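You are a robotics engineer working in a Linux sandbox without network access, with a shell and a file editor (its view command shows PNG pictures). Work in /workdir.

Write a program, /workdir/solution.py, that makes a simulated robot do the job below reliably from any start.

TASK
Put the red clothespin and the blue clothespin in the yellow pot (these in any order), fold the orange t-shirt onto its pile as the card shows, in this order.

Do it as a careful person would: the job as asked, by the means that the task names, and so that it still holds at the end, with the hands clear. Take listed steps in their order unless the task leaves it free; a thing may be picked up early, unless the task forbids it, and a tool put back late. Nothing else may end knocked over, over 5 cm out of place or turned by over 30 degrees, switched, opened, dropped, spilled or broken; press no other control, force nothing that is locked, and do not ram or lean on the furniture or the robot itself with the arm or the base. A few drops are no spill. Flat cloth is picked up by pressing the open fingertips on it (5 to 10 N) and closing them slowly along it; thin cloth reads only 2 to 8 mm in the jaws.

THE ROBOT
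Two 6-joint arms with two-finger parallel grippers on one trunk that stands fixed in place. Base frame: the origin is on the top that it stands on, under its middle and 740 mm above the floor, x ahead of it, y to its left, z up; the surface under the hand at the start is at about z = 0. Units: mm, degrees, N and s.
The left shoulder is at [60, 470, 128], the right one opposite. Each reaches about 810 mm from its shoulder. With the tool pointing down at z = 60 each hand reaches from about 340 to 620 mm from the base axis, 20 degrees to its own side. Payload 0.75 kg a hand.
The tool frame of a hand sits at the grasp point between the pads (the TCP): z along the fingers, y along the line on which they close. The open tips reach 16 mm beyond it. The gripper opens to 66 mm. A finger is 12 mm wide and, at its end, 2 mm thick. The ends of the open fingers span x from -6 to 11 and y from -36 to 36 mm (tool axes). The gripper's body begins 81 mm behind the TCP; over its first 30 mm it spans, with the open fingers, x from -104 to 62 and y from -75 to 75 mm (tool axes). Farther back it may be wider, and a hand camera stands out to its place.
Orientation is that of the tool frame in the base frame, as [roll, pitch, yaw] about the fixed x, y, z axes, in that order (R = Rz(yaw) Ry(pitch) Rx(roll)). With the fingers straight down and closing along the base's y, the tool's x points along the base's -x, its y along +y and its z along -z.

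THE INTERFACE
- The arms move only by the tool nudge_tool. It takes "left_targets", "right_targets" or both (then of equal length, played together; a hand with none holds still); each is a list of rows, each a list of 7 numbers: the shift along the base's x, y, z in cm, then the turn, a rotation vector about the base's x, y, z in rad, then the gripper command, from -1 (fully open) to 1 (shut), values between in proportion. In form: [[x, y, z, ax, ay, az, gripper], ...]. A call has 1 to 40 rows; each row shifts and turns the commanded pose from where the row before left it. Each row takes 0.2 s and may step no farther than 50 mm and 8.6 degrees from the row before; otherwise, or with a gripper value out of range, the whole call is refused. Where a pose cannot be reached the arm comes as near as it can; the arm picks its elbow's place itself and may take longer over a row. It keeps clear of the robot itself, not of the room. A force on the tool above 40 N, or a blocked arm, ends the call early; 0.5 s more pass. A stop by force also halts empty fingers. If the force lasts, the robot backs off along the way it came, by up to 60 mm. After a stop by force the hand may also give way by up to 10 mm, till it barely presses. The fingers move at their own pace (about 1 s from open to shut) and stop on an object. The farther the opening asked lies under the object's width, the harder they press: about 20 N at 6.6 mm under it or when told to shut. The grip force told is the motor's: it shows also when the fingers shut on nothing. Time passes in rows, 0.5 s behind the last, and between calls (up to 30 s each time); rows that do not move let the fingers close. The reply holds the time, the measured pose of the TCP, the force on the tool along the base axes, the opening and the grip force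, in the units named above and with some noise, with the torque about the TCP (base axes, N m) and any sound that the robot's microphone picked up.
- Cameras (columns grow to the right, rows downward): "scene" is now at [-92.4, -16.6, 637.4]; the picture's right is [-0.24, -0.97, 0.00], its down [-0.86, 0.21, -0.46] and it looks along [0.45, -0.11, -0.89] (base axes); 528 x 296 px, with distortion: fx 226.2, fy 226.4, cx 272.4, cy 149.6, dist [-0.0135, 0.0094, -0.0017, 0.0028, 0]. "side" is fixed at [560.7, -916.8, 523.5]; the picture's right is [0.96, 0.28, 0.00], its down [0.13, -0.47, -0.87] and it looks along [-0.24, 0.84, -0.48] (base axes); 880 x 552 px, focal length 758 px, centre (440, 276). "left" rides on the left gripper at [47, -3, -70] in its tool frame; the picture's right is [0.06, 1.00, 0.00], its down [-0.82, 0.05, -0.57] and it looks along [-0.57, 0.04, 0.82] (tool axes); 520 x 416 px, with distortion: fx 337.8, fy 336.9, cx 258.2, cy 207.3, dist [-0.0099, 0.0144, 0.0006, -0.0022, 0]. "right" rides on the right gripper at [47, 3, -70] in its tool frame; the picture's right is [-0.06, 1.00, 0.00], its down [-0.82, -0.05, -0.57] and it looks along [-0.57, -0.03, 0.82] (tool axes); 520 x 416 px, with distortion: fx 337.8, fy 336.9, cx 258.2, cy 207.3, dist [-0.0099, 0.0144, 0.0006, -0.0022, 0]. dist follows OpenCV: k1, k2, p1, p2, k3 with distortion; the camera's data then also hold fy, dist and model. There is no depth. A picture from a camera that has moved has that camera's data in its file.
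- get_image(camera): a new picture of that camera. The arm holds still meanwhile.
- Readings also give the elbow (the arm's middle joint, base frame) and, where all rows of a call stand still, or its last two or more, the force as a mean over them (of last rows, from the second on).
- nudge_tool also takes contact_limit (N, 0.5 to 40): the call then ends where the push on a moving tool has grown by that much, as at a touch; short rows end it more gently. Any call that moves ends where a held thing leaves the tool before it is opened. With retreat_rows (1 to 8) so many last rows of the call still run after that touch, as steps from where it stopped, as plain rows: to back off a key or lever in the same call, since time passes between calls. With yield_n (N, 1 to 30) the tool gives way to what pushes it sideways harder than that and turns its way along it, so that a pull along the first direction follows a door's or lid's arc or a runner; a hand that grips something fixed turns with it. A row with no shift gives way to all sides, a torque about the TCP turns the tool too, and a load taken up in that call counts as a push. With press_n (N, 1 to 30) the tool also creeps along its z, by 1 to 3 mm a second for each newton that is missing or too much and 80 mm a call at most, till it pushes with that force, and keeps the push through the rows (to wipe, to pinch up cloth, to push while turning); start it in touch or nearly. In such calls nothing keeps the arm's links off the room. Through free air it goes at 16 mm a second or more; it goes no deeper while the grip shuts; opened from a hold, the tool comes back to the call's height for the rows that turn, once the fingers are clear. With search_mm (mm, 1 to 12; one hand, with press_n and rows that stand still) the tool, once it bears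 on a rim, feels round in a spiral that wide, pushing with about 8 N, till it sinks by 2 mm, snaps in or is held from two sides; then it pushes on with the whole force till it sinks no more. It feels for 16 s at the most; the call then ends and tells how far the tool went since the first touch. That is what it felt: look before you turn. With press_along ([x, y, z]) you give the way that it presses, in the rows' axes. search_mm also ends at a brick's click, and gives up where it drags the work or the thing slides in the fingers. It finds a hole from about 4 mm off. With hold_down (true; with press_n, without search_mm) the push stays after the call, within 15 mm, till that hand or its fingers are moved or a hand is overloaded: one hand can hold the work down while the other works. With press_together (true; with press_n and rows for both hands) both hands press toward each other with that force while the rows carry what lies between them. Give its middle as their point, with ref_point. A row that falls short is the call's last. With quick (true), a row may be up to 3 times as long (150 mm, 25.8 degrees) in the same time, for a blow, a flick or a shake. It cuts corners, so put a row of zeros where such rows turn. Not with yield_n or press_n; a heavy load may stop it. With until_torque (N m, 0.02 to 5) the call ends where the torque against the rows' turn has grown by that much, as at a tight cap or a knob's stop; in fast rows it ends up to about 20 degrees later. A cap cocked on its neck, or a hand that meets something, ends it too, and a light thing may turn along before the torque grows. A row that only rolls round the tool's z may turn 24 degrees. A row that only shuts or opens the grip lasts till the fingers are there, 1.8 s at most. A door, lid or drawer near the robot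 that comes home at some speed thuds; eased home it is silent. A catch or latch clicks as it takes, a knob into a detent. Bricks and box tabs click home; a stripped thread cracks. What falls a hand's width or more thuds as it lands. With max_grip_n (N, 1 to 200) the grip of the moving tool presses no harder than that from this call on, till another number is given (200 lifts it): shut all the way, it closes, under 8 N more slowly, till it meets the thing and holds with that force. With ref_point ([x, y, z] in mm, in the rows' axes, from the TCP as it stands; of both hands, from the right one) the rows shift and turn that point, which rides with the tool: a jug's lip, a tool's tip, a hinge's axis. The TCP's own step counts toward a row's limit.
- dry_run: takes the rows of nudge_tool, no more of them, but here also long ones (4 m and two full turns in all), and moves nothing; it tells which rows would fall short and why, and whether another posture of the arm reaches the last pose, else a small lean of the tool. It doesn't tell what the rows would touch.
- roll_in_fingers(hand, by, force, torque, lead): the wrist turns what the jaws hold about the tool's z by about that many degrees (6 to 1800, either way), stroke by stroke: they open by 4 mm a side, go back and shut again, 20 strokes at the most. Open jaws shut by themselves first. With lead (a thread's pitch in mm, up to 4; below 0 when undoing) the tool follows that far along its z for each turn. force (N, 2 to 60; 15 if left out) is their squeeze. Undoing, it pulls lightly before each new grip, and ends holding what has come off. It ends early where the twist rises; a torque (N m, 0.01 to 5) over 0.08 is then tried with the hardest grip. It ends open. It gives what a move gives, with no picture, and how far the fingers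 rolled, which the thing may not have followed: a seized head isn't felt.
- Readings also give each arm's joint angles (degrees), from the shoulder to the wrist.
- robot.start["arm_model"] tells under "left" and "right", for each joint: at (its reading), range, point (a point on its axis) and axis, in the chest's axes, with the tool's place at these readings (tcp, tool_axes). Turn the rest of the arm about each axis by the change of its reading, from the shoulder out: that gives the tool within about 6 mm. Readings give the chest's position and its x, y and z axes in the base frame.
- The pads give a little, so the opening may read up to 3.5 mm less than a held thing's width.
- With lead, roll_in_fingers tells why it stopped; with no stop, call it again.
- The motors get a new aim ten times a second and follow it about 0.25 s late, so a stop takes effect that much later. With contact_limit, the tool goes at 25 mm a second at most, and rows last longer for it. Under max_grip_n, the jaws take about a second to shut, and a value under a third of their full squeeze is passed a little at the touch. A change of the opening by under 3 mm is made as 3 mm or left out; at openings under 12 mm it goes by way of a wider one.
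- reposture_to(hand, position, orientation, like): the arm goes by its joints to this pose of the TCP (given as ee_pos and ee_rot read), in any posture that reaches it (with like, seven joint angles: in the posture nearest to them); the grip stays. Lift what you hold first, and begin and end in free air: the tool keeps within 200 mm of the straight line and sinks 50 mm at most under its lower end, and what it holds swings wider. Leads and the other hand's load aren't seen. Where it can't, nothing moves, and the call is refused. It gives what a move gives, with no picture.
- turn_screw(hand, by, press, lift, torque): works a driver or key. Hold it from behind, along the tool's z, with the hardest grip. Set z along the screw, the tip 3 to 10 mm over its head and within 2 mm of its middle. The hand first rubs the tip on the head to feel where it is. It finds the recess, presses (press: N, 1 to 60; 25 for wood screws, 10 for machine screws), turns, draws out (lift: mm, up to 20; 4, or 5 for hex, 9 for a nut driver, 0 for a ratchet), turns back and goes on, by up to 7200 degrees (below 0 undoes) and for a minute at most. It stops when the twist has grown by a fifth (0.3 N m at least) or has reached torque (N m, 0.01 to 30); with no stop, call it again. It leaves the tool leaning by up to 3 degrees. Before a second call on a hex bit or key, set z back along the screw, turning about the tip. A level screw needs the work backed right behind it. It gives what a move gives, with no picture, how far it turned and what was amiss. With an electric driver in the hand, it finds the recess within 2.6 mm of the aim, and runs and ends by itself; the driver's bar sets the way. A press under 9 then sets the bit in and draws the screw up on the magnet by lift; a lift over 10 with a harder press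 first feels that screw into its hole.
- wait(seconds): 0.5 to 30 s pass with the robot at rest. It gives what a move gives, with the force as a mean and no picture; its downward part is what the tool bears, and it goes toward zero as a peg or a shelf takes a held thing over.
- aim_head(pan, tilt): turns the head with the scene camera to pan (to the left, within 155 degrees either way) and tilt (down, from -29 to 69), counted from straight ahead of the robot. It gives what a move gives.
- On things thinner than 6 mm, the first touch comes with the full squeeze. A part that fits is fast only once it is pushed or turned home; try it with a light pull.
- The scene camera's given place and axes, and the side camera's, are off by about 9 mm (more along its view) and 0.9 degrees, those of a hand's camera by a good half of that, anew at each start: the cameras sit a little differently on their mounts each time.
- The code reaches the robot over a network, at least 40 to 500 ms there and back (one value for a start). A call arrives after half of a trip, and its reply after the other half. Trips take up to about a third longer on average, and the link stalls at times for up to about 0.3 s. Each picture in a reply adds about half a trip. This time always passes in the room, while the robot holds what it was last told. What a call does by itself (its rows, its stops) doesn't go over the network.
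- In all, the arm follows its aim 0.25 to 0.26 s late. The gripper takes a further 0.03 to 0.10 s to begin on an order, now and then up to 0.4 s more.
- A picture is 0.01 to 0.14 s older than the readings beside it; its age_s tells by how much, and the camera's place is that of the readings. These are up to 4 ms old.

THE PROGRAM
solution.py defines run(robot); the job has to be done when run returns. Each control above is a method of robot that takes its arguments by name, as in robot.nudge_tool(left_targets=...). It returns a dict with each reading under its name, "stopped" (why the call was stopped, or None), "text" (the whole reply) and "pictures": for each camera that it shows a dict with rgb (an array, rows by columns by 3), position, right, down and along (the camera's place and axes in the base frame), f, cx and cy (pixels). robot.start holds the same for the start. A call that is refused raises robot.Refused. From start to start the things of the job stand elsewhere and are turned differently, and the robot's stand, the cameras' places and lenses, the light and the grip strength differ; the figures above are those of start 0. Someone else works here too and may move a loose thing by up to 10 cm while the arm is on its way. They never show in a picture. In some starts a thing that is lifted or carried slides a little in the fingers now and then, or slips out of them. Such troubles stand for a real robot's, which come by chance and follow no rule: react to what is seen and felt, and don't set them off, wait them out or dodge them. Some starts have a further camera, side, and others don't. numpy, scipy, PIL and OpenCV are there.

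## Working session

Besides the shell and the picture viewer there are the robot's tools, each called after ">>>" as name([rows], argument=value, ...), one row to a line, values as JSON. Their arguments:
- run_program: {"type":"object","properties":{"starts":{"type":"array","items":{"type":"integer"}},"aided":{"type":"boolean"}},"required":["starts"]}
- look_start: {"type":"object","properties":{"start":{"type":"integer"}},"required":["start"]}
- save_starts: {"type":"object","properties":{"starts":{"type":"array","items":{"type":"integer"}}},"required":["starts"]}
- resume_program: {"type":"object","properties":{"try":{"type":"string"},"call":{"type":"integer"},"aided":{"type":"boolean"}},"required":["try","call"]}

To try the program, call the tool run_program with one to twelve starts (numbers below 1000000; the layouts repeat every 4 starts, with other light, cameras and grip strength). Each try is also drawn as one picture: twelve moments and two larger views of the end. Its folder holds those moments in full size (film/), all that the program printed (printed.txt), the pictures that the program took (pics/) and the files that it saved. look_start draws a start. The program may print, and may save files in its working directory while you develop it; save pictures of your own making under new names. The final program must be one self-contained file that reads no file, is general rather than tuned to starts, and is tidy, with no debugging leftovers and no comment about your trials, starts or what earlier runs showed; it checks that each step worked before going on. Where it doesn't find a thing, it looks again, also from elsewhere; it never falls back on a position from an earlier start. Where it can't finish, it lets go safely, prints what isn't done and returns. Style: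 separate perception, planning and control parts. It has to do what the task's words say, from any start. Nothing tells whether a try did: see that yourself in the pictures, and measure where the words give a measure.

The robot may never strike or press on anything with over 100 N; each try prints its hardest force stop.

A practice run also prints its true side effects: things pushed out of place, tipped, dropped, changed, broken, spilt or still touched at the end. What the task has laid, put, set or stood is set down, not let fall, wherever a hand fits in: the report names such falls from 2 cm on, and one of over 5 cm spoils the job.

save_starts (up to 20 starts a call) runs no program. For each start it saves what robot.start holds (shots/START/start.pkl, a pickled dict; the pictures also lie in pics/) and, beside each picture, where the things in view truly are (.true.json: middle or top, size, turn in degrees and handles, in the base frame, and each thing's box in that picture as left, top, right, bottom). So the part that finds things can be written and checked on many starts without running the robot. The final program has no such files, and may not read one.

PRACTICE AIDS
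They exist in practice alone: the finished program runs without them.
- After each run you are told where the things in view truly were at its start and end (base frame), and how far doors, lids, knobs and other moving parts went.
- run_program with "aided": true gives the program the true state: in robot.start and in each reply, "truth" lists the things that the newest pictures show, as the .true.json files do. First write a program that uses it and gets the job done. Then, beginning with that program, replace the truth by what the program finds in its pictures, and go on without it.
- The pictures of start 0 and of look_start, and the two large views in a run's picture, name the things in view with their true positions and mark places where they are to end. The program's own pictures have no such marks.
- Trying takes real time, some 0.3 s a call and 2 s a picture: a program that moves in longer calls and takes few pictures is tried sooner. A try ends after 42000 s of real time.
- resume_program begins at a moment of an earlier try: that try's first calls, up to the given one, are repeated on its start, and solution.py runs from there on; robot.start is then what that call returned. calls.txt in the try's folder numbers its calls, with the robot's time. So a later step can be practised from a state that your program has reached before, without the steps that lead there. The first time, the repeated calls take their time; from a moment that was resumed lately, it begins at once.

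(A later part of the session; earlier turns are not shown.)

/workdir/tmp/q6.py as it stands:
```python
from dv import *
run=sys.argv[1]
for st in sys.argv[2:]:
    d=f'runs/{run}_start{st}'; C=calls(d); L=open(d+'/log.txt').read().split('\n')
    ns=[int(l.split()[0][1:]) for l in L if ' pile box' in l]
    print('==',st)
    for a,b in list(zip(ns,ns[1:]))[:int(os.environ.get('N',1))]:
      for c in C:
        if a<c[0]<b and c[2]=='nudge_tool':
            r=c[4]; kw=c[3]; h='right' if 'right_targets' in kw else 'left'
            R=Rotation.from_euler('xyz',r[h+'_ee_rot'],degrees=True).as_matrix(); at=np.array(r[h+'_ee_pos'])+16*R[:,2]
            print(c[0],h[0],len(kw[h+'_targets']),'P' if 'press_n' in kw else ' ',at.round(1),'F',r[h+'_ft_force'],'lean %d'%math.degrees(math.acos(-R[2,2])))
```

```bash
cd /workdir && cat p/2perception.py
```

```text
# ================================================================ perception

CELL = 2.
GRID = np.array([-80., -660.]) + CELL * np.stack(np.mgrid[:350, :660], -1)
COLOURS = {'orange': (11, 35, .36), 'yellow': (37, 68, .4), 'red': (-20, 10, .36),
           'blue': (195, 245, .28), 'green': (80, 175, .09)}    # hue from, hue to, least saturation
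PIN_HEIGHT, POT_HEIGHT, PILE_HEIGHT = 17., 40., 42.
RIM_WIDTH = 8.

# Half of the spread shirt's outline as (u, v): each part with the corner at which it ends.
HALF_OUTLINE = (('hem', (156, 0)), ('side', (157, 247)), ('armpit', (194, 238)), ('cuff', (248, 315)),
                ('sleeve', (146, 382)), ('shoulder', (52, 425)), ('neck', (0, 416)))
TELLING = {'hem': .6, 'side': .6, 'armpit': 2., 'cuff': 1.6, 'sleeve': 1.2, 'shoulder': 1., 'neck': 1.4}
SHIRT_LENGTH = 425.
CHEST_PRINT = (0., 308.)


class View:
    """One picture with its camera's geometry."""

    def __init__(self, picture, shift=(0., 0., 0.), twist=np.eye(3)):
        self.rgb = np.asarray(picture['rgb'])
        self.eye = np.asarray(picture['position'], float) + shift
        self.axes = twist @ np.column_stack([picture[name] for name in ('right', 'down', 'along')])
        self.lens = np.array([[picture['f'], 0, picture['cx']],
                              [0, picture.get('fy', picture['f']), picture['cy']], [0, 0, 1.]])
        self.dist = np.asarray(picture.get('dist', np.zeros(5)), float)

    def pixels(self, points):
        local = (np.asarray(points, float) - self.eye) @ self.axes
        x, y = np.moveaxis(np.clip(local[..., :2] / np.maximum(local[..., 2:], 1e-3), -2.5, 2.5), -1, 0)
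        k1, k2, p1, p2, k3 = self.dist
        r2 = x * x + y * y
        radial = 1 + r2 * (k1 + r2 * (k2 + r2 * k3))
        bent = np.stack([x * radial + 2 * p1 * x * y + p2 * (r2 + 2 * x * x),
                         y * radial + p1 * (r2 + 2 * y * y) + 2 * p2 * x * y], -1)
        return bent * np.diag(self.lens)[:2] + self.lens[:2, 2]

    def sample(self, image, points):
        return cv2.remap(image, self.pixels(points).astype(np.float32), None, cv2.INTER_LINEAR)

    def table_white(self):
        """The colour of the bare top, by which a picture's cast is taken out."""
        colours = self.sample(self.rgb, np.insert(GRID[70:240:2, 80:-80:2], 2, 0, -1)).reshape(-1, 3).astype(float)
        pale = colours[(np.ptp(colours, axis=1) < .3 * colours.max(1)) & (colours.min(1) > 60)]
        if len(pale) < 50:
            return np.full(3, 200.)
        return np.median(pale[pale.sum(1) >= np.median(pale.sum(1))], 0)


class Sheet:
    """A picture redrawn on a plane, true to scale for things in that plane."""

    def __init__(self, view, white, points):
        rgb = view.sample((view.rgb / white).astype(np.float32), points)
        hue, self.saturation, self.value = cv2.split(cv2.cvtColor(rgb, cv2.COLOR_RGB2HSV))
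        self.hue = wrap(hue - 120) + 120

    def mask(self, colour, strength=1.):
        first, last, least = COLOURS[colour]
        return (self.hue > first) & (self.hue < last) & (self.saturation > least * strength) & (self.value > .12)


def grown(mask, by):
    size = 2 * int(round(abs(by) / CELL)) + 1
    change = cv2.dilate if by > 0 else cv2.erode
    return change(mask.astype(np.uint8), cv2.getStructuringElement(cv2.MORPH_ELLIPSE, (size, size))) > 0


def patches(mask):
    """The largest connected parts of a mask, largest first."""
    count, labels, stats, _ = cv2.connectedComponentsWithStats(mask.astype(np.uint8))
    return [labels == 1 + index for index in np.argsort(-stats[1:count, cv2.CC_STAT_AREA])[:6]]


def area(mask):
    return mask.sum() * CELL ** 2


def solid(mask, least):
    """The largest patch of a mask without specks and holes, or None if it is under an area."""
    for patch in patches(grown(grown(grown(mask, -2), 4), -2))[:1]:
        rim = cv2.findContours(patch.astype(np.uint8), cv2.RETR_EXTERNAL, cv2.CHAIN_APPROX_SIMPLE)[0]
        whole = cv2.fillPoly(np.zeros(patch.shape, np.uint8), rim, 1) > 0
        if area(whole) > least:
            return whole
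    return None


def drawn(polygon):
    cells = np.round((polygon - GRID[0, 0]) / CELL).astype(np.int32)[:, ::-1]
    return cv2.fillPoly(np.zeros(GRID.shape[:2], np.uint8), [cells], 1) > 0


def hull(mask):
    """The convex shape around a mask's largest patch and the patches near it."""
    points = GRID[grown(grown(mask, -2), 2)]
    near = points[np.linalg.norm(points - GRID[patches(mask)[0]].mean(0), axis=1) < 120]
    return drawn(cv2.convexHull(near.astype(np.float32))[:, 0])


def rim_of(mask):
    """The points of a patch's outline with their outward directions."""
    rim = max(cv2.findContours(mask.astype(np.uint8), cv2.RETR_EXTERNAL, cv2.CHAIN_APPROX_NONE)[0], key=len)
    columns, rows = rim[::2, 0].T
    slope = np.stack(np.gradient(cv2.GaussianBlur(mask.astype(np.float32), (0, 0), 2.)), -1)[rows, columns]
    normals = -slope / np.maximum(np.linalg.norm(slope, axis=1, keepdims=True), 1e-6)
    return GRID[rows, columns] + normals * CELL / 2, normals


def box_of(mask):
    """The box along a patch's straight sides; round corners and small bumps do not count."""
    points, normals = rim_of(mask)
    angles = np.degrees(np.arctan2(normals[:, 1], normals[:, 0]))
    angle = max(range(90), key=lambda tried: np.sum(np.abs(wrap(angles - tried, 90)) < 10))
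    for _ in range(3):
        ways = np.array([compass(angle + quarter) for quarter in (0, 90, 180, 270)])
        sides = [points[normals @ way > .9] if np.sum(normals @ way > .9) > 3 else points for way in ways]
        reach = [np.percentile(side @ way, 60) for side, way in zip(sides, ways)]
        moments = np.zeros(2)
        for side, way, far in zip(sides, ways, reach):
            near = side[np.abs(side @ way - far) < 7]
            if len(near) > 3:
                along, out = (near - near.mean(0)) @ turned(way), (near - near.mean(0)) @ way
                moments += along @ along, -along @ out
        angle += heading(moments)
    middle = ways[0] * (reach[0] - reach[2]) / 2 + ways[1] * (reach[1] - reach[3]) / 2
    return Box(middle, ways[0], reach[0] + reach[2], reach[1] + reach[3])


def shirt_model(step=6.):
    """Points along the spread shirt's outline, their outward directions, their parts, and the polygon."""
    points, normals, parts = [], [], []
    corners = np.array([(0, 0)] + [corner for _, corner in HALF_OUTLINE], float)
    for side in (1, -1):
        for (part, _), start, end in zip(HALF_OUTLINE, corners, corners[1:]):
            count = round(norm(end - start) / step)
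            points += [(start + (end - start) * (index + .5) / count) * (side, 1) for index in range(count)]
            normals += [-turned(unit(end - start)) * (side, 1)] * count
            parts += [(part, side)] * count
    return np.array(points), np.array(normals), parts, np.vstack([corners, corners[-2:0:-1] * (-1, 1)])


MODEL_POINTS, MODEL_NORMALS, MODEL_PARTS, MODEL_POLYGON = shirt_model()
MODEL_WEIGHTS = np.array([TELLING[part] for part, _ in MODEL_PARTS])


def likely_frames(points, normals, crease, count=16, cell=10., size=140):
    """Lets each pair of like-facing points of picture and model vote for where the shirt lies."""
    corner = points.mean(0) - cell * size / 2
    middle = np.array([0., SHIRT_LENGTH / 2])
    middles = corner + cell * (np.stack(np.mgrid[:size, :size], -1) + .5)
    found = []
    for angle in range(0, 360, 4):
        frame = Frame(np.zeros(2), compass(angle))
        seen, modelled = np.nonzero(normals @ frame.way(MODEL_NORMALS).T > .96)
        cells = ((points[seen] - frame.way(MODEL_POINTS - middle)[modelled] - corner) / cell).astype(int)
        votes = np.bincount(np.clip(cells, 0, size - 1) @ (size, 1), MODEL_WEIGHTS[modelled], size * size)
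        votes = cv2.GaussianBlur(votes.reshape(size, size), (3, 3), .7)
        votes[crease.depth(middles) < (90 if abs(frame.up @ crease.normal) < .24 else -15)] = 0
        for _ in range(2):
            row, column = np.unravel_index(votes.argmax(), votes.shape)
            found.append((votes[row, column], frame._replace(origin=middles[row, column] - frame.way(middle))))
            votes[max(row - 4, 0):row + 5, max(column - 4, 0):column + 5] = 0
    frames = []
    for _, frame in sorted(found, key=lambda entry: -entry[0]):
        if not any(frame.up @ kept.up > .985 and norm(frame.place(middle) - kept.place(middle)) < 40 for kept in frames):
            frames.append(frame)
        if len(frames) == count:
            break
    return frames


def straight_edge(points, normals, outward):
    """The line along the longest straight piece of an outline that faces about outward."""
    facing = points[normals @ outward > .8]
    if len(facing) < 8:
        raise Trouble('no straight edge is seen')

    def along(angle):
        depths = facing @ compass(angle)
        near = np.abs(depths - depths[:, None]) < 4
        return facing[near[near.sum(1).argmax()]]

    piece = max((along(heading(outward) + change) for change in range(-20, 21, 2)), key=len)
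    normal = np.linalg.eigh(np.cov(piece.T))[1][:, 0]
    return Line(piece.mean(0), normal * math.copysign(1, -normal @ outward))


class Outline:
    """Points with their outward directions, onto which a frame's marks can be drawn."""

    def __init__(self, points, normals):
        self.points = points
        self.tree = cKDTree(np.hstack([points, normals * 16]))

    def snapped(self, start, marks, mark_normals, reaches, stiffness):
        """The best frame near a first guess, and by how much each mark misses. Stiffness: of turn and scale."""
        frame = start
        for reach in reaches:
            placed, ways = frame.place(marks), frame.way(mark_normals)
            misses, nearest = self.tree.query(np.hstack([placed, ways * 16]))
            weights = np.maximum(1 - (misses / reach) ** 2, 0)[:, None]
            middle = placed.mean(0)
            levers = (placed - middle) / 200
            effects = weights * np.column_stack([ways, np.sum(levers * ways[:, ::-1] * (1, -1), 1), np.sum(levers * ways, 1)])
            offsets = np.sum((self.points[nearest] - placed) * ways * weights, 1)
            strayed = 200 * np.array([start.across @ frame.up, frame.scale - start.scale])
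            *shift, turn, growth = np.linalg.solve(effects.T @ effects + np.diag([.3, .3, *stiffness]),
                                                   effects.T @ offsets - (0, 0, *(strayed * stiffness)))
            frame = Frame(np.zeros(2), unit(frame.up + frame.across * turn / 200), frame.scale + growth / 200)
            frame = frame._replace(origin=middle + shift - frame.place(marks.mean(0)))
        return frame, misses


class Fit(namedtuple('Fit', 'frame crease score found')):
    """The shirt as a flat model whose part before the crease is folded over; found marks its outline's points."""

    def place(self, u, v):
        at = self.frame.place(u, v)
        return at if self.crease.depth(at) > 0 else self.crease.mirrored(at)

    def way(self, u, v, way):
        way = self.frame.way(way)
        return way if self.crease.depth(self.frame.place(u, v)) > 0 else self.crease.mirrored_ways(way)

    def seen(self, part, side, near=None):
        """The share of a part of the outline that was found; of all of it, or of what is near a point (u, v)."""
        chosen = np.array([name == (part, side) for name in MODEL_PARTS])
        if near is not None:
            chosen &= np.linalg.norm(MODEL_POINTS - near, axis=1) < 90
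        return self.found[chosen].mean()

    def overlap(self, u, v):
        """How deep a point lies within the part on the crease's other side; below zero clear of it."""
        twin = self.frame.local(self.crease.mirrored(self.frame.place(u, v)))
        return cv2.pointPolygonTest(MODEL_POLYGON.astype(np.float32), tuple(twin.tolist()), True)


def fit_shirt(mask):
    """Lays the model on a patch, as a shirt comes to lie that is drawn toward the robot by two points."""
    points, normals = rim_of(mask)
    crease = straight_edge(points, normals, -AHEAD)
    free = (crease.depth(points) > 14) | (normals @ crease.normal > -.7)
    points = np.vstack([points[free], crease.mirrored(points[free])])
    normals = np.vstack([normals[free], crease.mirrored_ways(normals[free])])
    outline, beyond, wide = Outline(points, normals), crease.depth(GRID) > 0, grown(mask, 10)

    def refined(guess):
        frame, misses = outline.snapped(guess, MODEL_POINTS, MODEL_NORMALS, (22, 18, 15, 13, 11, 10, 10, 10), (.1, 4))
        polygon = frame.place(MODEL_POLYGON)
        covered = drawn(polygon) | drawn(crease.mirrored(polygon))
        amiss = area(mask & beyond & ~grown(covered, 10)) / 30 + area(covered & beyond & ~wide) / 60
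        return Fit(frame, crease, 6 * MODEL_WEIGHTS @ np.maximum(1 - (misses / 14) ** 2, 0) - amiss, misses < 14)

    return max(map(refined, likely_frames(points, normals, crease)), key=lambda fit: fit.score)


class Landmarks:
    """The near fold and the collar of a shirt, which the later folds leave as they are."""

    def __init__(self, mask, frame):
        points, normals = rim_of(mask)
        u, v = frame.local(points).T
        kept = (u < -40) & (v > 30) | (u < 70) & (v > 385)
        self.marks = frame.local(points[kept])
        self.normals = normals[kept] @ np.array([frame.across, frame.up]).T

    def track(self, mask, frame, from_v=0.):
        """Where the frame has been dragged to, by the marks beyond some v."""
        kept = self.marks[:, 1] > from_v
        return Outline(*rim_of(mask)).snapped(frame, self.marks[kept], self.normals[kept],
                                              (40, 32, 25, 18, 14, 11, 9, 9), (.5, 1e3))[0]


def tip_of(mask, merit):
    """The point of a patch's outline with most merit, and the direction from there into the cloth."""
    points, _ = rim_of(mask)
    tip = points[np.argmax(merit(points))]
    cloth = GRID[mask]
    return tip, unit(cloth[np.linalg.norm(cloth - tip, axis=1) < 45].mean(0) - tip)


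def edges_at(mask, frame, u=None, v=None):
    """The least and greatest u that a patch covers at some v, or the other way round."""
    us, vs = frame.local(GRID[mask]).T
    line = vs[np.abs(us - u) < 5] if v is None else us[np.abs(vs - v) < 5]
    if not len(line):
        raise Trouble('the t-shirt is no longer where it was laid')
    return line.min(), line.max()


class Scene:
    """What one picture shows on the top."""

    def __init__(self, view, edge=None):
        self.view = view
        self.white = view.table_white()
        self.plans = {}
        self.edge = edge or self.front_edge()
        self.top = (GRID[..., 0] > -10) & (GRID[..., 0] < self.edge + 25) & (np.abs(GRID[..., 1]) < 610)

    def plan(self, z):
        if z not in self.plans:
            self.plans[z] = Sheet(self.view, self.white, np.insert(GRID, 2, z, -1))
        return self.plans[z]

    def footprint(self, colour, *heights):
        """What has a colour at all these heights; so the sides of a thick thing do not widen it."""
        return np.all([self.top] + [self.plan(z).mask(colour) for z in heights], 0)

    def front_edge(self):
        """How far ahead the top ends."""
        bare = (self.plan(0).saturation < .09) & (self.plan(0).value > .6)
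        share = bare[:, np.abs(GRID[0, :, 1]) < 280].mean(1)
        rows = np.flatnonzero(GRID[:, 0, 0] > 380)[:-5]
        drops = [share[row - 5:row].mean() - share[row:row + 5].mean() for row in rows]
        return float(GRID[rows[np.argmax(drops)], 0, 0])

    def pot(self):
        masks = [self.footprint('yellow', z) for z in (4, POT_HEIGHT - 2)]
        if any(solid(mask, 1500) is None for mask in masks):
            return None
        mask = solid(hull(masks[0]) & hull(masks[1]), 4000)
        return None if mask is None else box_of(mask)

    def way_into_pot(self, colour, held, pin, pot):
        """In a hand's picture, the level way from the held pin's middle to the pot's; None if one is not seen.

        Both are cut off by the picture's near edge, so they are measured from their far ends."""
        axes, middles = np.array([pot.axis, turned(pot.axis)]), []
        for shade, z, box, within in (('yellow', POT_HEIGHT, pot, 125), (colour, held[2] + PIN_HEIGHT - 2, pin, 60)):
            near = np.linalg.norm(GRID - held[:2], axis=-1) < within
            along, across = axes @ GRID[self.footprint(shade, z) & near].T
            if len(along) < 20 or shade == 'yellow' and abs(np.ptp(across) - pot.width) > 25:
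                return None
            middles.append((np.sort(along)[-3] - box.length / 2, np.percentile(across, (.5, 99.5)).mean()))
        return np.subtract(*middles) @ axes

    def in_pot(self, colour):
        """In a picture from above, whether a pin lies in the pot and clear of its rim. Glare may pale it there."""
        pot = self.pot()
        if pot is None:
            return False
        beyond = pot.beyond(GRID)
        found = self.plan(POT_HEIGHT - 2).mask(colour, np.where(beyond < -RIM_WIDTH, .5, 1.)) & (beyond < 20)
        return area(found) > 250 and np.percentile(beyond[found], 99) < -RIM_WIDTH

    def pile(self, least=20000):
        mask = solid(self.footprint('green', PILE_HEIGHT - 14, PILE_HEIGHT - 4), least)
        return None if mask is None else box_of(mask).facing(AHEAD)

    def stack(self, near):
        """The pile with the folded shirt on it."""
        cloth = [np.any([self.plan(z).mask(colour) for colour in ('blue', 'green', 'orange')], 0)
                 for z in (4, PILE_HEIGHT + 12)]
        mask = solid(cloth[0] & cloth[1] & (near.beyond(GRID) < 80), 20000)
        return None if mask is None else box_of(mask).facing(near.axis)

    def pin(self, colour, z=PIN_HEIGHT / 2, within=True):
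        mask = self.footprint(colour, z) & within
        for other in ('orange', 'green'):
            large = solid(self.footprint(other, z), 9000)
            if large is not None:
                mask &= ~grown(large, 12 if other == 'orange' else 24)
        for patch in patches(grown(mask, 4)):
            if 350 < area(patch & mask) < 3200:
                points = GRID[patch & mask]
                axis = np.linalg.eigh(np.cov(points.T))[1][:, 1]
                along, across = ((points - points.mean(0)) @ way for way in (axis, turned(axis)))
                if 45 < np.ptp(along) < 110 and np.ptp(across) < 42:
                    middle = points.mean(0) + axis * (along.min() + along.max()) / 2
                    return Box(middle, axis, np.ptp(along), np.ptp(across))
        return None

    def shirt(self, *heights):
        return solid(self.footprint('orange', *heights), 6000)

    def shows_print(self, frame):
        chest = np.linalg.norm(GRID - frame.place(CHEST_PRINT), axis=-1) < 32
        return area(chest & ~self.plan(4).mask('orange')) > 400

    def wrinkles(self, frame):
        """How dark, in percent, the darkest streaks on the shirt's back are."""
        u, v = np.moveaxis(frame.local(GRID), -1, 0)
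        cloth = grown(self.plan(4).mask('orange'), -6).astype(np.float32)
        light = np.log(self.plan(4).value + .02) * cloth
        fine, coarse = (cv2.GaussianBlur(light, (0, 0), size) / (cv2.GaussianBlur(cloth, (0, 0), size) + 1e-4)
                        for size in (2., 9.))
        back = (cloth > 0) & (u > -95) & (u < 130) & (v > 40) & (v < 350)
        return 100 * np.percentile((coarse - fine)[back], 99) if back.any() else 100.

    def hanging_length(self, held):
        """How far the shirt hangs down from a point."""
        way = unit(held[:2] - self.view.eye[:2])
        drop, aside = np.mgrid[0:held[2]:CELL, -170:170:CELL]
        points = held - drop[..., None] * UP + aside[..., None] * point(turned(way), 0)
        mask = solid(Sheet(self.view, self.white, points).mask('orange'), 1000)
        return 0. if mask is None else float(drop[mask].max())


def find_fingertips(view, at, turn):
    """The pixel of the shut fingers' point, which is darker than its shadow on the top; None if unclear."""
    tip, root = view.pixels([at, at - 36 * turn[:, 2]])
    way = unit(tip - root)
    scale = norm(at - view.eye) / view.lens[0, 0]
    along, across = np.mgrid[-70:60, -60:61] / scale
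    pixels = (tip + along[..., None] * way + across[..., None] * turned(way)).astype(np.float32)
    light = cv2.remap((view.rgb / view.table_white()).max(2).astype(np.float32), pixels, None, cv2.INTER_CUBIC)
    dark = light < np.percentile(light[10:50, 35:-35], 20) + .11
    labels = cv2.connectedComponents(dark.astype(np.uint8))[1]
    finger = labels == np.bincount(labels[10:50][dark[10:50]]).argmax()
    last = np.flatnonzero(finger.any(1))[-1]
    if 25 < last < 125 and finger[last - 8].sum() <= 22 and finger[last - 20].sum() <= 36:
        return pixels[last, int(round(np.nonzero(finger[last - 4:last + 1])[1].mean()))]
    return None


def fit_camera(picture, tips, pixels):
    """The shift and turn of a camera that put the fingertips where they were seen."""
    def camera(change):
        return change[:3], spun(change[3:] / 1000)

    def misses(change):
        seen = (View(picture, *camera(change)).pixels(tips) - pixels).ravel()
        return np.r_[seen / np.sqrt(1 + np.abs(seen) / 2) / 1.2, change[:3] / 8, change[3:] / 14]

    return camera(least_squares(misses, np.zeros(6), x_scale=10).x)
```

```bash
cd /workdir && for s in 44 45 47 48 49 53; do echo == $s; grep 'pile box\|push\|!!' runs/024_start$s/log.txt | cut -c1-200; done; for s in 56 57 58 59 45 50; do echo == 026 $s; grep 'pile box\|push\|!!' runs/026_start$s/log.txt | cut -c1-200; done; grep -n "def push" -A16 old/p024/4control.py
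```

```text
== 44
#166 t267 r76 pile box([303,405] -1 208x172) ([298,400,-2] [288,399,-5])
#171 t283 r77 push left [305,495] -91 [292,219] -99
#172 t283 r77 pile box([279,133] -3 208x172) ([275,131,-5] [265,132,-7])
#187 t313 r94 pile box([285,133] -3 208x172) ([281,132,-4] [271,131,-5])
#192 t325 r95 push right [278,43] 86 [287,159] 87
#193 t325 r95 pile box([291,249] -2 208x172) ([291,255,-6] [281,258,-8])
#198 t337 r97 push left [287,159] 87 [295,315] 89
#199 t337 r97 pile box([297,405] -1 208x172) ([298,413,-3] [287,414,-5])
== 45
#206 t322 r104 pile box([325,421] -16 210x173) ([318,414,-17] [308,412,-20])
#211 t337 r105 push left [351,508] -106 [275,220] -98
#212 t337 r105 pile box([249,137] -7 210x173) ([244,135,-9] [234,138,-9])
#227 t361 r119 pile box([255,136] -7 210x173) ([246,134,-8] [236,137,-9])
#232 t373 r121 push right [243,46] 83 [256,161] 78
#233 t373 r121 pile box([274,250] -11 210x173) ([272,256,-17] [263,257,-18])
#238 t384 r122 push left [256,161] 78 [292,335] 72
#239 t384 r122 pile box([352,436] -24 210x173) ([327,424,-24] [319,420,-25])
== 47
#183 t322 r98 pile box([341,465] 3 212x176) ([334,453,3] [324,448,0])
#188 t340 r99 push left [336,557] -87 [330,224] -106
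#189 t340 r99 pile box([312,143] -9 212x176) ([308,138,-10] [299,141,-11])
#204 t371 r117 pile box([318,142] -9 212x176) ([308,138,-10] [299,141,-11])
#209 t385 r118 push right [303,52] 81 [324,165] 85
#210 t385 r118 pile box([332,256] -4 212x176) ([323,263,-7] [314,264,-8])
#215 t398 r120 push left [324,165] 85 [340,373] 93
#216 t398 r120 pile box([346,495] 0 212x176) ([322,469,2] [310,463,1])
#221 t410 r121 push left [345,587] -89 [342,557] -87
#222 t410 r121 pile box([347,465] 2 212x176) ([322,469,2] [310,463,1])
== 48
#168 t243 r72 pile box([297,402] 0 209x171) ([298,400,-2] [288,399,-5])
#173 t258 r73 push left [298,492] -91 [288,219] -98
#174 t258 r73 pile box([280,131] -3 209x171) ([279,131,-5] [269,131,-6])
#191 t284 r84 pile box([286,130] -3 209x171) ([279,131,-5] [269,131,-6])
#196 t295 r86 push right [281,41] 87 [289,177] 88
#197 t295 r86 pile box([292,266] -1 209x171) ([291,272,-8] [281,275,-9])
#202 t304 r88 push left [289,177] 88 [294,312] 89
#203 t304 r88 pile box([295,402] 0 209x171) ([296,415,-6] [286,415,-6])
== 49
#225 t379 r117 pile box([322,419] -16 212x173) ([318,414,-17] [308,412,-20])
#230 t396 r117 push left [348,507] -106 [276,220] -95
#231 t396 r117 pile box([251,138] -6 212x173) ([249,136,-7] [239,136,-7])
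#246 t422 r126 pile box([257,137] -6 212x173) ([249,136,-7] [239,136,-7])
#251 t435 r128 push right [247,47] 84 [257,161] 80
#252 t435 r128 pile box([273,250] -10 212x173) ([269,256,-16] [259,255,-16])
#257 t447 r130 push left [257,161] 80 [288,332] 73
#258 t447 r130 pile box([346,428] -22 212x173) ([320,423,-24] [311,419,-24])
== 53
#165 t292 r82 pile box([324,417] -16 209x171) ([318,414,-17] [308,412,-20])
#170 t311 r83 push left [350,503] -107 [276,219] -96
#171 t311 r83 pile box([251,133] -5 209x171) ([246,133,-7] [236,134,-7])
#186 t340 r97 pile box([257,133] -5 209x171) ([246,133,-7] [236,134,-7])
#191 t354 r100 push right [248,43] 84 [259,177] 78
#192 t354 r100 pile box([278,265] -12 209x171) ([273,273,-17] [263,273,-18])
#197 t367 r102 push left [259,177] 78 [291,331] 72
#198 t367 r102 pile box([319,417] -17 209x171) ([321,422,-24] [312,419,-25])
== 026 56
#25 t31 r7 pile box([298,404] -1 208x172) ([298,400,-2] [288,399,-5])
#42 t56 r8 push left [300,494] -91 [287,224] -99
#43 t56 r8 pile box([282,133] -4 208x172) ([281,132,-5] [272,138,-6])
#44 t56 r8 pile box([282,133] -4 208x172) ([281,132,-5] [272,138,-6])
#55 t73 r9 push right [274,43] 85 [283,145] 86
#56 t73 r9 pile box([302,237] -6 208x172) ([302,234,-8] [292,239,-8])
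#69 t92 r10 push left [292,147] 83 [312,313] 91
#70 t92 r10 pile box([317,393] -3 208x172) ([317,390,-4] [306,391,-4])
== 026 57
#25 t30 r7 pile box([321,417] -16 208x172) ([318,414,-17] [308,412,-20])
#42 t54 r8 push left [346,504] -106 [274,225] -96
#43 t54 r9 pile box([277,129] -4 208x172) ([274,131,-6] [264,137,-7])
#44 t54 r9 pile box([277,129] -4 208x172) ([274,131,-6] [264,137,-7])
#56 t73 r10 push right [270,40] 85 [278,168] 81
#57 t73 r10 pile box([307,266] -21 208x172) ([303,265,-22] [294,263,-20])
#70 t90 r11 push left [274,182] 69 [333,329] 78
#71 t90 r11 pile box([375,405] -24 208x172) ([371,402,-25] [360,394,-24])
== 026 58
#25 t34 r8 pile box([371,417] -7 207x170) ([369,414,-8] [359,417,-11])
#43 t59 r10 push left [383,505] -98 [333,220] -109
#44 t59 r10 pile box([308,129] -15 207x170) ([307,128,-16] [299,133,-17])
#45 t59 r10 pile box([308,129] -15 207x170) ([307,128,-16] [299,133,-17])
#57 t77 r12 push right [284,43] 74 [321,170] 78
#58 t77 r12 pile box([356,263] -14 207x170) ([354,260,-15] [344,257,-18])
#71 t94 r13 push left [334,177] 75 [375,328] 84
#72 t94 r13 pile box([388,414] -5 207x170) ([386,411,-6] [375,413,-9])
== 026 59
#25 t34 r7 pile box([346,467] 3 213x175) ([334,453,3] [324,448,0])
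#43 t60 r9 push left [340,559] -87 [330,222] -109
#44 t60 r9 pile box([312,141] -10 213x175) ([306,136,-11] [298,144,-13])
#45 t60 r9 pile box([312,141] -10 213x175) ([306,136,-11] [298,144,-13])
#56 t78 r10 push right [296,51] 80 [316,148] 83
#57 t78 r10 pile box([338,247] -8 213x175) ([330,239,-9] [320,242,-11])
#72 t100 r11 push left [324,157] 81 [354,376] 94
#73 t100 r11 pile box([376,462] -3 213x175) ([363,448,-4] [352,443,-10])
== 026 45
#25 t33 r7 pile box([325,421] -16 211x174) ([318,414,-17] [308,412,-20])
#39 t53 r8   !! stopped in row 2 (left hand): the force on the tool passed its limit at 40 N (the readings are from after the stop); the commanded pose is now the measured one [] l [306,319,20] e[10,-
#42 t58 r8 pile box([302,221] -6 211x174) ([296,219,-8] [288,228,-8])
#53 t74 r9 push left [313,312] -97 [308,224] -103
#54 t74 r9 pile box([288,138] -12 211x174) ([283,136,-14] [276,145,-14])
#55 t74 r9 pile box([289,138] -12 211x174) ([283,136,-14] [276,145,-14])
#67 t94 r10 push right [269,49] 78 [297,174] 79
#68 t94 r10 pile box([321,272] -15 211x174) ([315,267,-16] [305,270,-14])
#81 t113 r11 push left [297,184] 75 [339,333] 78
#82 t113 r11 pile box([383,412] -22 211x174) ([375,405,-23] [364,398,-24])
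== 026 50
#25 t34 r8 pile box([371,421] -6 210x172) ([369,414,-8] [359,417,-11])
#43 t60 r9 push left [382,510] -97 [336,221] -108
#44 t60 r9 pile box([313,133] -13 210x172) ([312,131,-15] [304,136,-16])
#45 t60 r10 pile box([313,133] -12 210x172) ([312,131,-15] [304,136,-16])
#57 t79 r12 push right [293,46] 77 [324,173] 79
#58 t79 r12 pile box([352,268] -12 210x172) ([350,262,-13] [341,261,-16])
#71 t96 r13 push left [333,180] 78 [367,331] 84
#72 t96 r13 pile box([382,414] -8 210x172) ([380,407,-9] [369,409,-11])
172:    def push(self, hand, touches):
173-        """Slides a thing along the top with the open fingers' ends, leaned so that they meet it low down."""
174-        def pose(touch, back, height):
175-            at, inward = touch
176-            return stance(hand, at - back * inward, height, yaw + wrap(heading(inward) - yaw, 180), 32 * inward, OPENING)
177-
178-        (first, inward), last, z = touches[0], touches[-1], 9.
179-        yaw = yaw_for(hand, first, turned(inward))
180-        self.move({hand: [pose(touches[0], 45, height) for height in (140, z + 15)]}, spin=60)
181-        self.settle({hand: point(first - 45 * inward, z)})
182-        z += self.aim[hand].at[2] - self.at(hand)[2]
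183-        self.move({hand: [pose(touch, 0, z) for touch in touches]}, speed=105)
184-        self.move({hand: [pose(last, 25, z + 8), pose(last, 40, 150)]})
185-        self.park([hand])
186-
187-    def set_pin(self, hand, spot, height):
188-        """Lowers a held pin to the height at which it was gripped, and lets go."""
```

```bash
cd /workdir && N=4 ./py tmp/q6.py 026 57 58 45 | cut -c1-100
```

```text
== 57
26 l 13   [356.3 544.6  24. ] F [1.8, 1.0, 2.8] lean 30
27 l 6 P [356.1 544.    6.2] F [1.8, 1.0, 6.4] lean 30
28 l 6 P [356.2 544.    6. ] F [-1.2, 1.8, 10.9] lean 31
29 l 1   [354.2 542.4   8.5] F [-5.4, -4.3, 0.2] lean 32
30 l 1   [353.4 541.9   9.2] F [2.4, 1.9, -3.8] lean 32
31 l 2   [344.6 505.4  14.8] F [7.2, 3.7, -3.7] lean 32
32 l 2   [333.1 475.3  17. ] F [6.2, 3.5, -3.0] lean 32
33 l 2   [326.  446.5  17.6] F [6.7, 4.6, 2.3] lean 32
34 l 2   [317.6 415.   17.8] F [4.7, 4.6, 3.8] lean 31
35 l 2   [310.8 386.5  17.8] F [6.8, 5.2, 7.1] lean 32
36 l 2   [305.1 355.6  18.2] F [4.3, 6.9, 12.5] lean 31
37 l 2   [298.2 324.3  16.9] F [5.1, 5.9, 13.9] lean 32
38 l 2   [291.6 291.5  14.3] F [1.2, 3.9, 4.1] lean 32
39 l 2   [277.7 260.4   8. ] F [-3.4, 2.6, 1.8] lean 31
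40 l 2   [269.2 230.8  12.5] F [-5.1, 4.5, 0.7] lean 31
41 l 4   [275.3 266.6 138.3] F [-1.4, -0.2, -4.8] lean 31
42 l 11   [199.5 400.3 279.5] F [-0.6, 0.3, -4.7] lean 1
45 r 12   [267.6  -6.8  17.3] F [0.8, 0.6, 2.7] lean 32
46 r 6 P [267.7  -6.    3.4] F [-2.2, -5.1, 11.4] lean 32
47 r 6 P [267.6  -6.    3.2] F [-1.2, -4.4, 9.3] lean 32
48 r 1   [267.   -6.8   2.6] F [2.0, 1.4, -1.0] lean 31
49 r 1   [262.8  -5.8   4.1] F [0.0, -2.7, -2.0] lean 30
50 r 2   [266.7  34.1  15.5] F [-3.4, -7.8, 1.0] lean 30
51 r 2   [269.4  66.5  16.4] F [-2.4, -9.4, 2.7] lean 31
52 r 2   [274.  100.9  17.2] F [-2.9, -10.8, 6.3] lean 31
53 r 2   [276.5 135.   16.9] F [-3.6, -12.1, 7.1] lean 31
54 r 2   [281.  167.5  16.8] F [-4.0, -13.7, 8.6] lean 32
55 r 4   [265.5 128.9 124.2] F [0.8, -0.4, -3.9] lean 29
56 r 10   [ 200.1 -396.1  281.5] F [-0.9, 0.4, -4.7] lean 0
58 l 10   [257.  140.   16.8] F [0.5, -1.5, 2.6] lean 32
59 l 6 P [257.1 139.2   4.2] F [0.2, -5.4, 13.0] lean 32
60 l 6 P [257.  139.2   4.2] F [0.5, -3.8, 10.4] lean 32
61 l 1   [257.  139.2   4.2] F [3.9, -11.6, 0.4] lean 32
62 l 1   [258.3 144.8   7.8] F [2.3, -8.6, -4.2] lean 32
63 l 2   [273.8 181.7  13.8] F [3.8, -8.6, -2.3] lean 32
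64 l 2   [285.4 210.1  15.6] F [2.9, -7.9, 0.5] lean 32
65 l 2   [297.3 237.   16.9] F [1.3, -8.5, 1.8] lean 31
66 l 2   [309.3 264.2  16.9] F [0.4, -9.0, 7.3] lean 31
67 l 2   [321.1 287.7  17.3] F [-1.8, -10.4, 11.5] lean 31
68 l 2   [332.2 314.6  17.8] F [1.6, -11.6, 15.2] lean 31
69 l 4   [325.2 296.8 136.8] F [0.0, 0.3, -3.7] lean 32
70 l 6   [203.1 400.9 278.8] F [0.3, 0.2, -1.9] lean 0
== 58
26 l 14   [390.5 550.1  30.6] F [0.7, -0.1, 2.4] lean 31
27 l 6 P [391.4 550.1  12.1] F [1.6, 0.5, 3.6] lean 31
28 l 6 P [391.5 550.    1.7] F [0.1, 1.7, 14.1] lean 31
29 l 6 P [391.4 550.    1.7] F [1.1, 1.2, 9.2] lean 31
30 l 1   [384.9 547.1   4.5] F [-5.2, -2.2, -0.4] lean 32
31 l 1   [385.2 545.4   6.4] F [2.2, 1.8, -2.6] lean 32
32 l 2   [378.7 506.2   9.3] F [6.5, 3.8, -2.6] lean 32
33 l 2   [377.9 476.4  11.8] F [6.2, 2.7, -3.2] lean 32
34 l 2   [376.9 445.3  11.6] F [5.8, 3.6, -0.7] lean 32
35 l 2   [373.2 412.7  11.9] F [7.0, 3.1, -1.3] lean 32
36 l 2   [369.7 381.9  12.4] F [6.7, 2.4, 0.5] lean 32
37 l 2   [362.1 349.5  11.4] F [4.6, 0.7, -0.2] lean 31
38 l 2   [354.2 316.8  10.8] F [3.0, 0.4, -0.2] lean 31
39 l 2   [346.3 285.7  10.9] F [-3.3, 2.7, 2.2] lean 32
40 l 2   [337.4 253.7  11.1] F [-5.0, 3.5, 2.6] lean 31
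41 l 2   [329.9 222.8  11.2] F [-6.4, 4.9, 1.8] lean 31
42 l 4   [342.3 259.7 136.5] F [-1.3, -0.6, -4.5] lean 32
43 l 10   [200.6 399.6 280.6] F [0.9, 0.1, -2.1] lean 1
46 r 12   [274.5  -3.9  13.5] F [0.0, 1.3, 4.1] lean 32
47 r 6 P [274.8  -2.9  10.6] F [-0.3, -4.3, 9.5] lean 32
48 r 6 P [274.8  -2.9  10.6] F [-0.4, -4.8, 9.3] lean 32
49 r 1   [273.4  -3.5  10.6] F [-0.5, -5.2, 1.6] lean 31
50 r 1   [2.693e+02 2.000e-01 1.400e+01] F [-1.6, -8.0, -0.7] lean 30
51 r 2   [280.5  38.6  18. ] F [-2.4, -8.9, 1.2] lean 30
52 r 2   [293.3  69.8  21.4] F [-3.5, -9.6, 1.8] lean 30
53 r 2   [303.6 101.9  23. ] F [-4.3, -9.8, 2.9] lean 31
54 r 2   [314.2 134.7  24.1] F [-5.2, -12.1, 6.5] lean 31
55 r 2   [325.3 170.2  24.8] F [-4.5, -13.6, 7.4] lean 32
56 r 4   [305.9 131.7 115.8] F [1.7, 0.3, -4.0] lean 29
57 r 10   [ 200.3 -394.1  279.5] F [0.2, 0.3, -3.6] lean 0
59 l 10   [324.4 133.8  18.1] F [1.1, -1.6, 2.9] lean 32
60 l 6 P [324.8 133.6   4.1] F [-0.7, -0.2, 9.3] lean 32
61 l 6 P [324.9 133.5   4.1] F [-0.5, -2.8, 10.2] lean 32
62 l 1   [324.3 133.8   4.1] F [5.7, -10.2, 1.7] lean 32
63 l 1   [320.9 138.4   4.6] F [5.0, -10.0, -3.7] lean 32
64 l 2   [330.2 178.3  12.8] F [4.1, -8.6, -2.4] lean 32
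65 l 2   [339.1 205.   15. ] F [4.7, -9.8, 0.8] lean 32
66 l 2   [348.4 232.3  16.3] F [1.8, -8.2, 2.6] lean 32
67 l 2   [357.1 259.3  17.4] F [2.2, -9.6, 6.7] lean 31
68 l 2   [365.4 284.4  18.3] F [1.2, -10.4, 10.0] lean 31
69 l 2   [372.9 312.   19.2] F [2.1, -11.7, 14.1] lean 31
70 l 4   [370.4 288.2 134.5] F [0.3, 0.5, -5.0] lean 33
71 l 6   [204.8 394.9 280.9] F [2.6, -0.8, 3.2] lean 0
== 45
26 l 13   [361.4 551.8  32.5] F [1.6, 1.6, 3.0] lean 31
27 l 6 P [360.7 551.5  13.6] F [0.0, -0.6, 3.0] lean 31
28 l 6 P [361.4 552.3   6.2] F [1.1, 2.4, 13.7] lean 31
29 l 6 P [361.4 552.4   6.2] F [3.6, 3.2, 9.2] lean 31
30 l 1   [359.7 551.1  11.1] F [-6.4, -2.8, 0.8] lean 32
31 l 1   [360.8 548.   11.2] F [2.9, 3.7, -2.4] lean 32
32 l 2   [348.9 509.9  13.5] F [6.6, 4.0, -3.0] lean 32
33 l 2   [338.1 480.2  17.3] F [6.6, 4.4, -1.4] lean 32
34 l 2   [328.5 450.5  18.2] F [4.9, 4.2, 1.7] lean 32
35 l 2   [323.  420.7  18.5] F [5.9, 6.1, 6.7] lean 31
36 l 2   [316.1 390.3  18.8] F [5.8, 7.7, 11.3] lean 31
37 l 2   [311.7 360.2  19.1] F [4.4, 10.2, 18.8] lean 31
38 l 2   [307.5 328.5  19.1] F [3.9, 13.7, 28.1] lean 32
39 l 2   [306.2 318.9  20.2] F [-1.4, -1.0, 0.3] lean 32
40 r 5   [ 201.2 -399.2  381.1] F [-0.1, 0.9, -4.4] lean 7
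41 r 10   [ 200.8 -398.7  289.7] F [2.1, 0.3, 4.1] lean 0
43 l 9   [318.7 356.8  21.8] F [1.8, -0.4, 2.8] lean 31
44 l 6 P [319.4 357.    9.8] F [-3.7, 4.5, 21.6] lean 32
45 l 6 P [319.6 357.1   9.8] F [0.2, 4.2, 17.0] lean 32
46 l 1   [318.2 358.   11.5] F [5.7, 1.0, -4.3] lean 31
47 l 1   [315.7 353.3  15.9] F [3.7, 0.5, -4.2] lean 31
48 l 2   [310.6 313.4  16.7] F [6.0, 0.3, -1.8] lean 31
49 l 2   [306.5 286.2  18.9] F [-6.6, 3.5, 1.2] lean 31
50 l 2   [305.8 257.6  19.1] F [-6.5, 3.8, 1.5] lean 31
51 l 2   [303.7 228.1  19.3] F [-4.9, 3.9, 2.7] lean 31
52 l 4   [311.2 262.5 136. ] F [-0.6, -0.3, -4.1] lean 31
53 l 7   [199.9 400.2 274.3] F [0.4, 1.5, -4.3] lean 1
56 r 12   [258.8   2.7  23.2] F [0.6, 0.7, 3.1] lean 32
57 r 6 P [259.    3.3   4. ] F [0.8, 1.1, 2.3] lean 32
58 r 6 P [258.8   3.4   3.3] F [-2.3, -5.7, 6.5] lean 32
59 r 1   [258.7   1.4   3.3] F [0.4, -0.8, -1.5] lean 31
60 r 1   [259.7   3.7   7.9] F [-1.0, -3.0, -3.0] lean 30
61 r 2   [267.3  43.5  13.9] F [-3.1, -7.4, 0.8] lean 31
62 r 2   [276.6  76.3  14.5] F [-3.3, -9.7, 2.8] lean 31
63 r 2   [284.9 108.7  15.3] F [-3.8, -10.2, 3.8] lean 31
64 r 2   [294.2 139.4  15.4] F [-3.7, -12.5, 5.1] lean 31
65 r 2   [301.9 172.7  15.6] F [-4.7, -12.1, 5.7] lean 31
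66 r 4   [285.5 136.2 119.8] F [0.7, 1.1, -4.0] lean 29
67 r 10   [ 198.3 -395.   281.9] F [-0.4, 0.6, -3.9] lean 0
```

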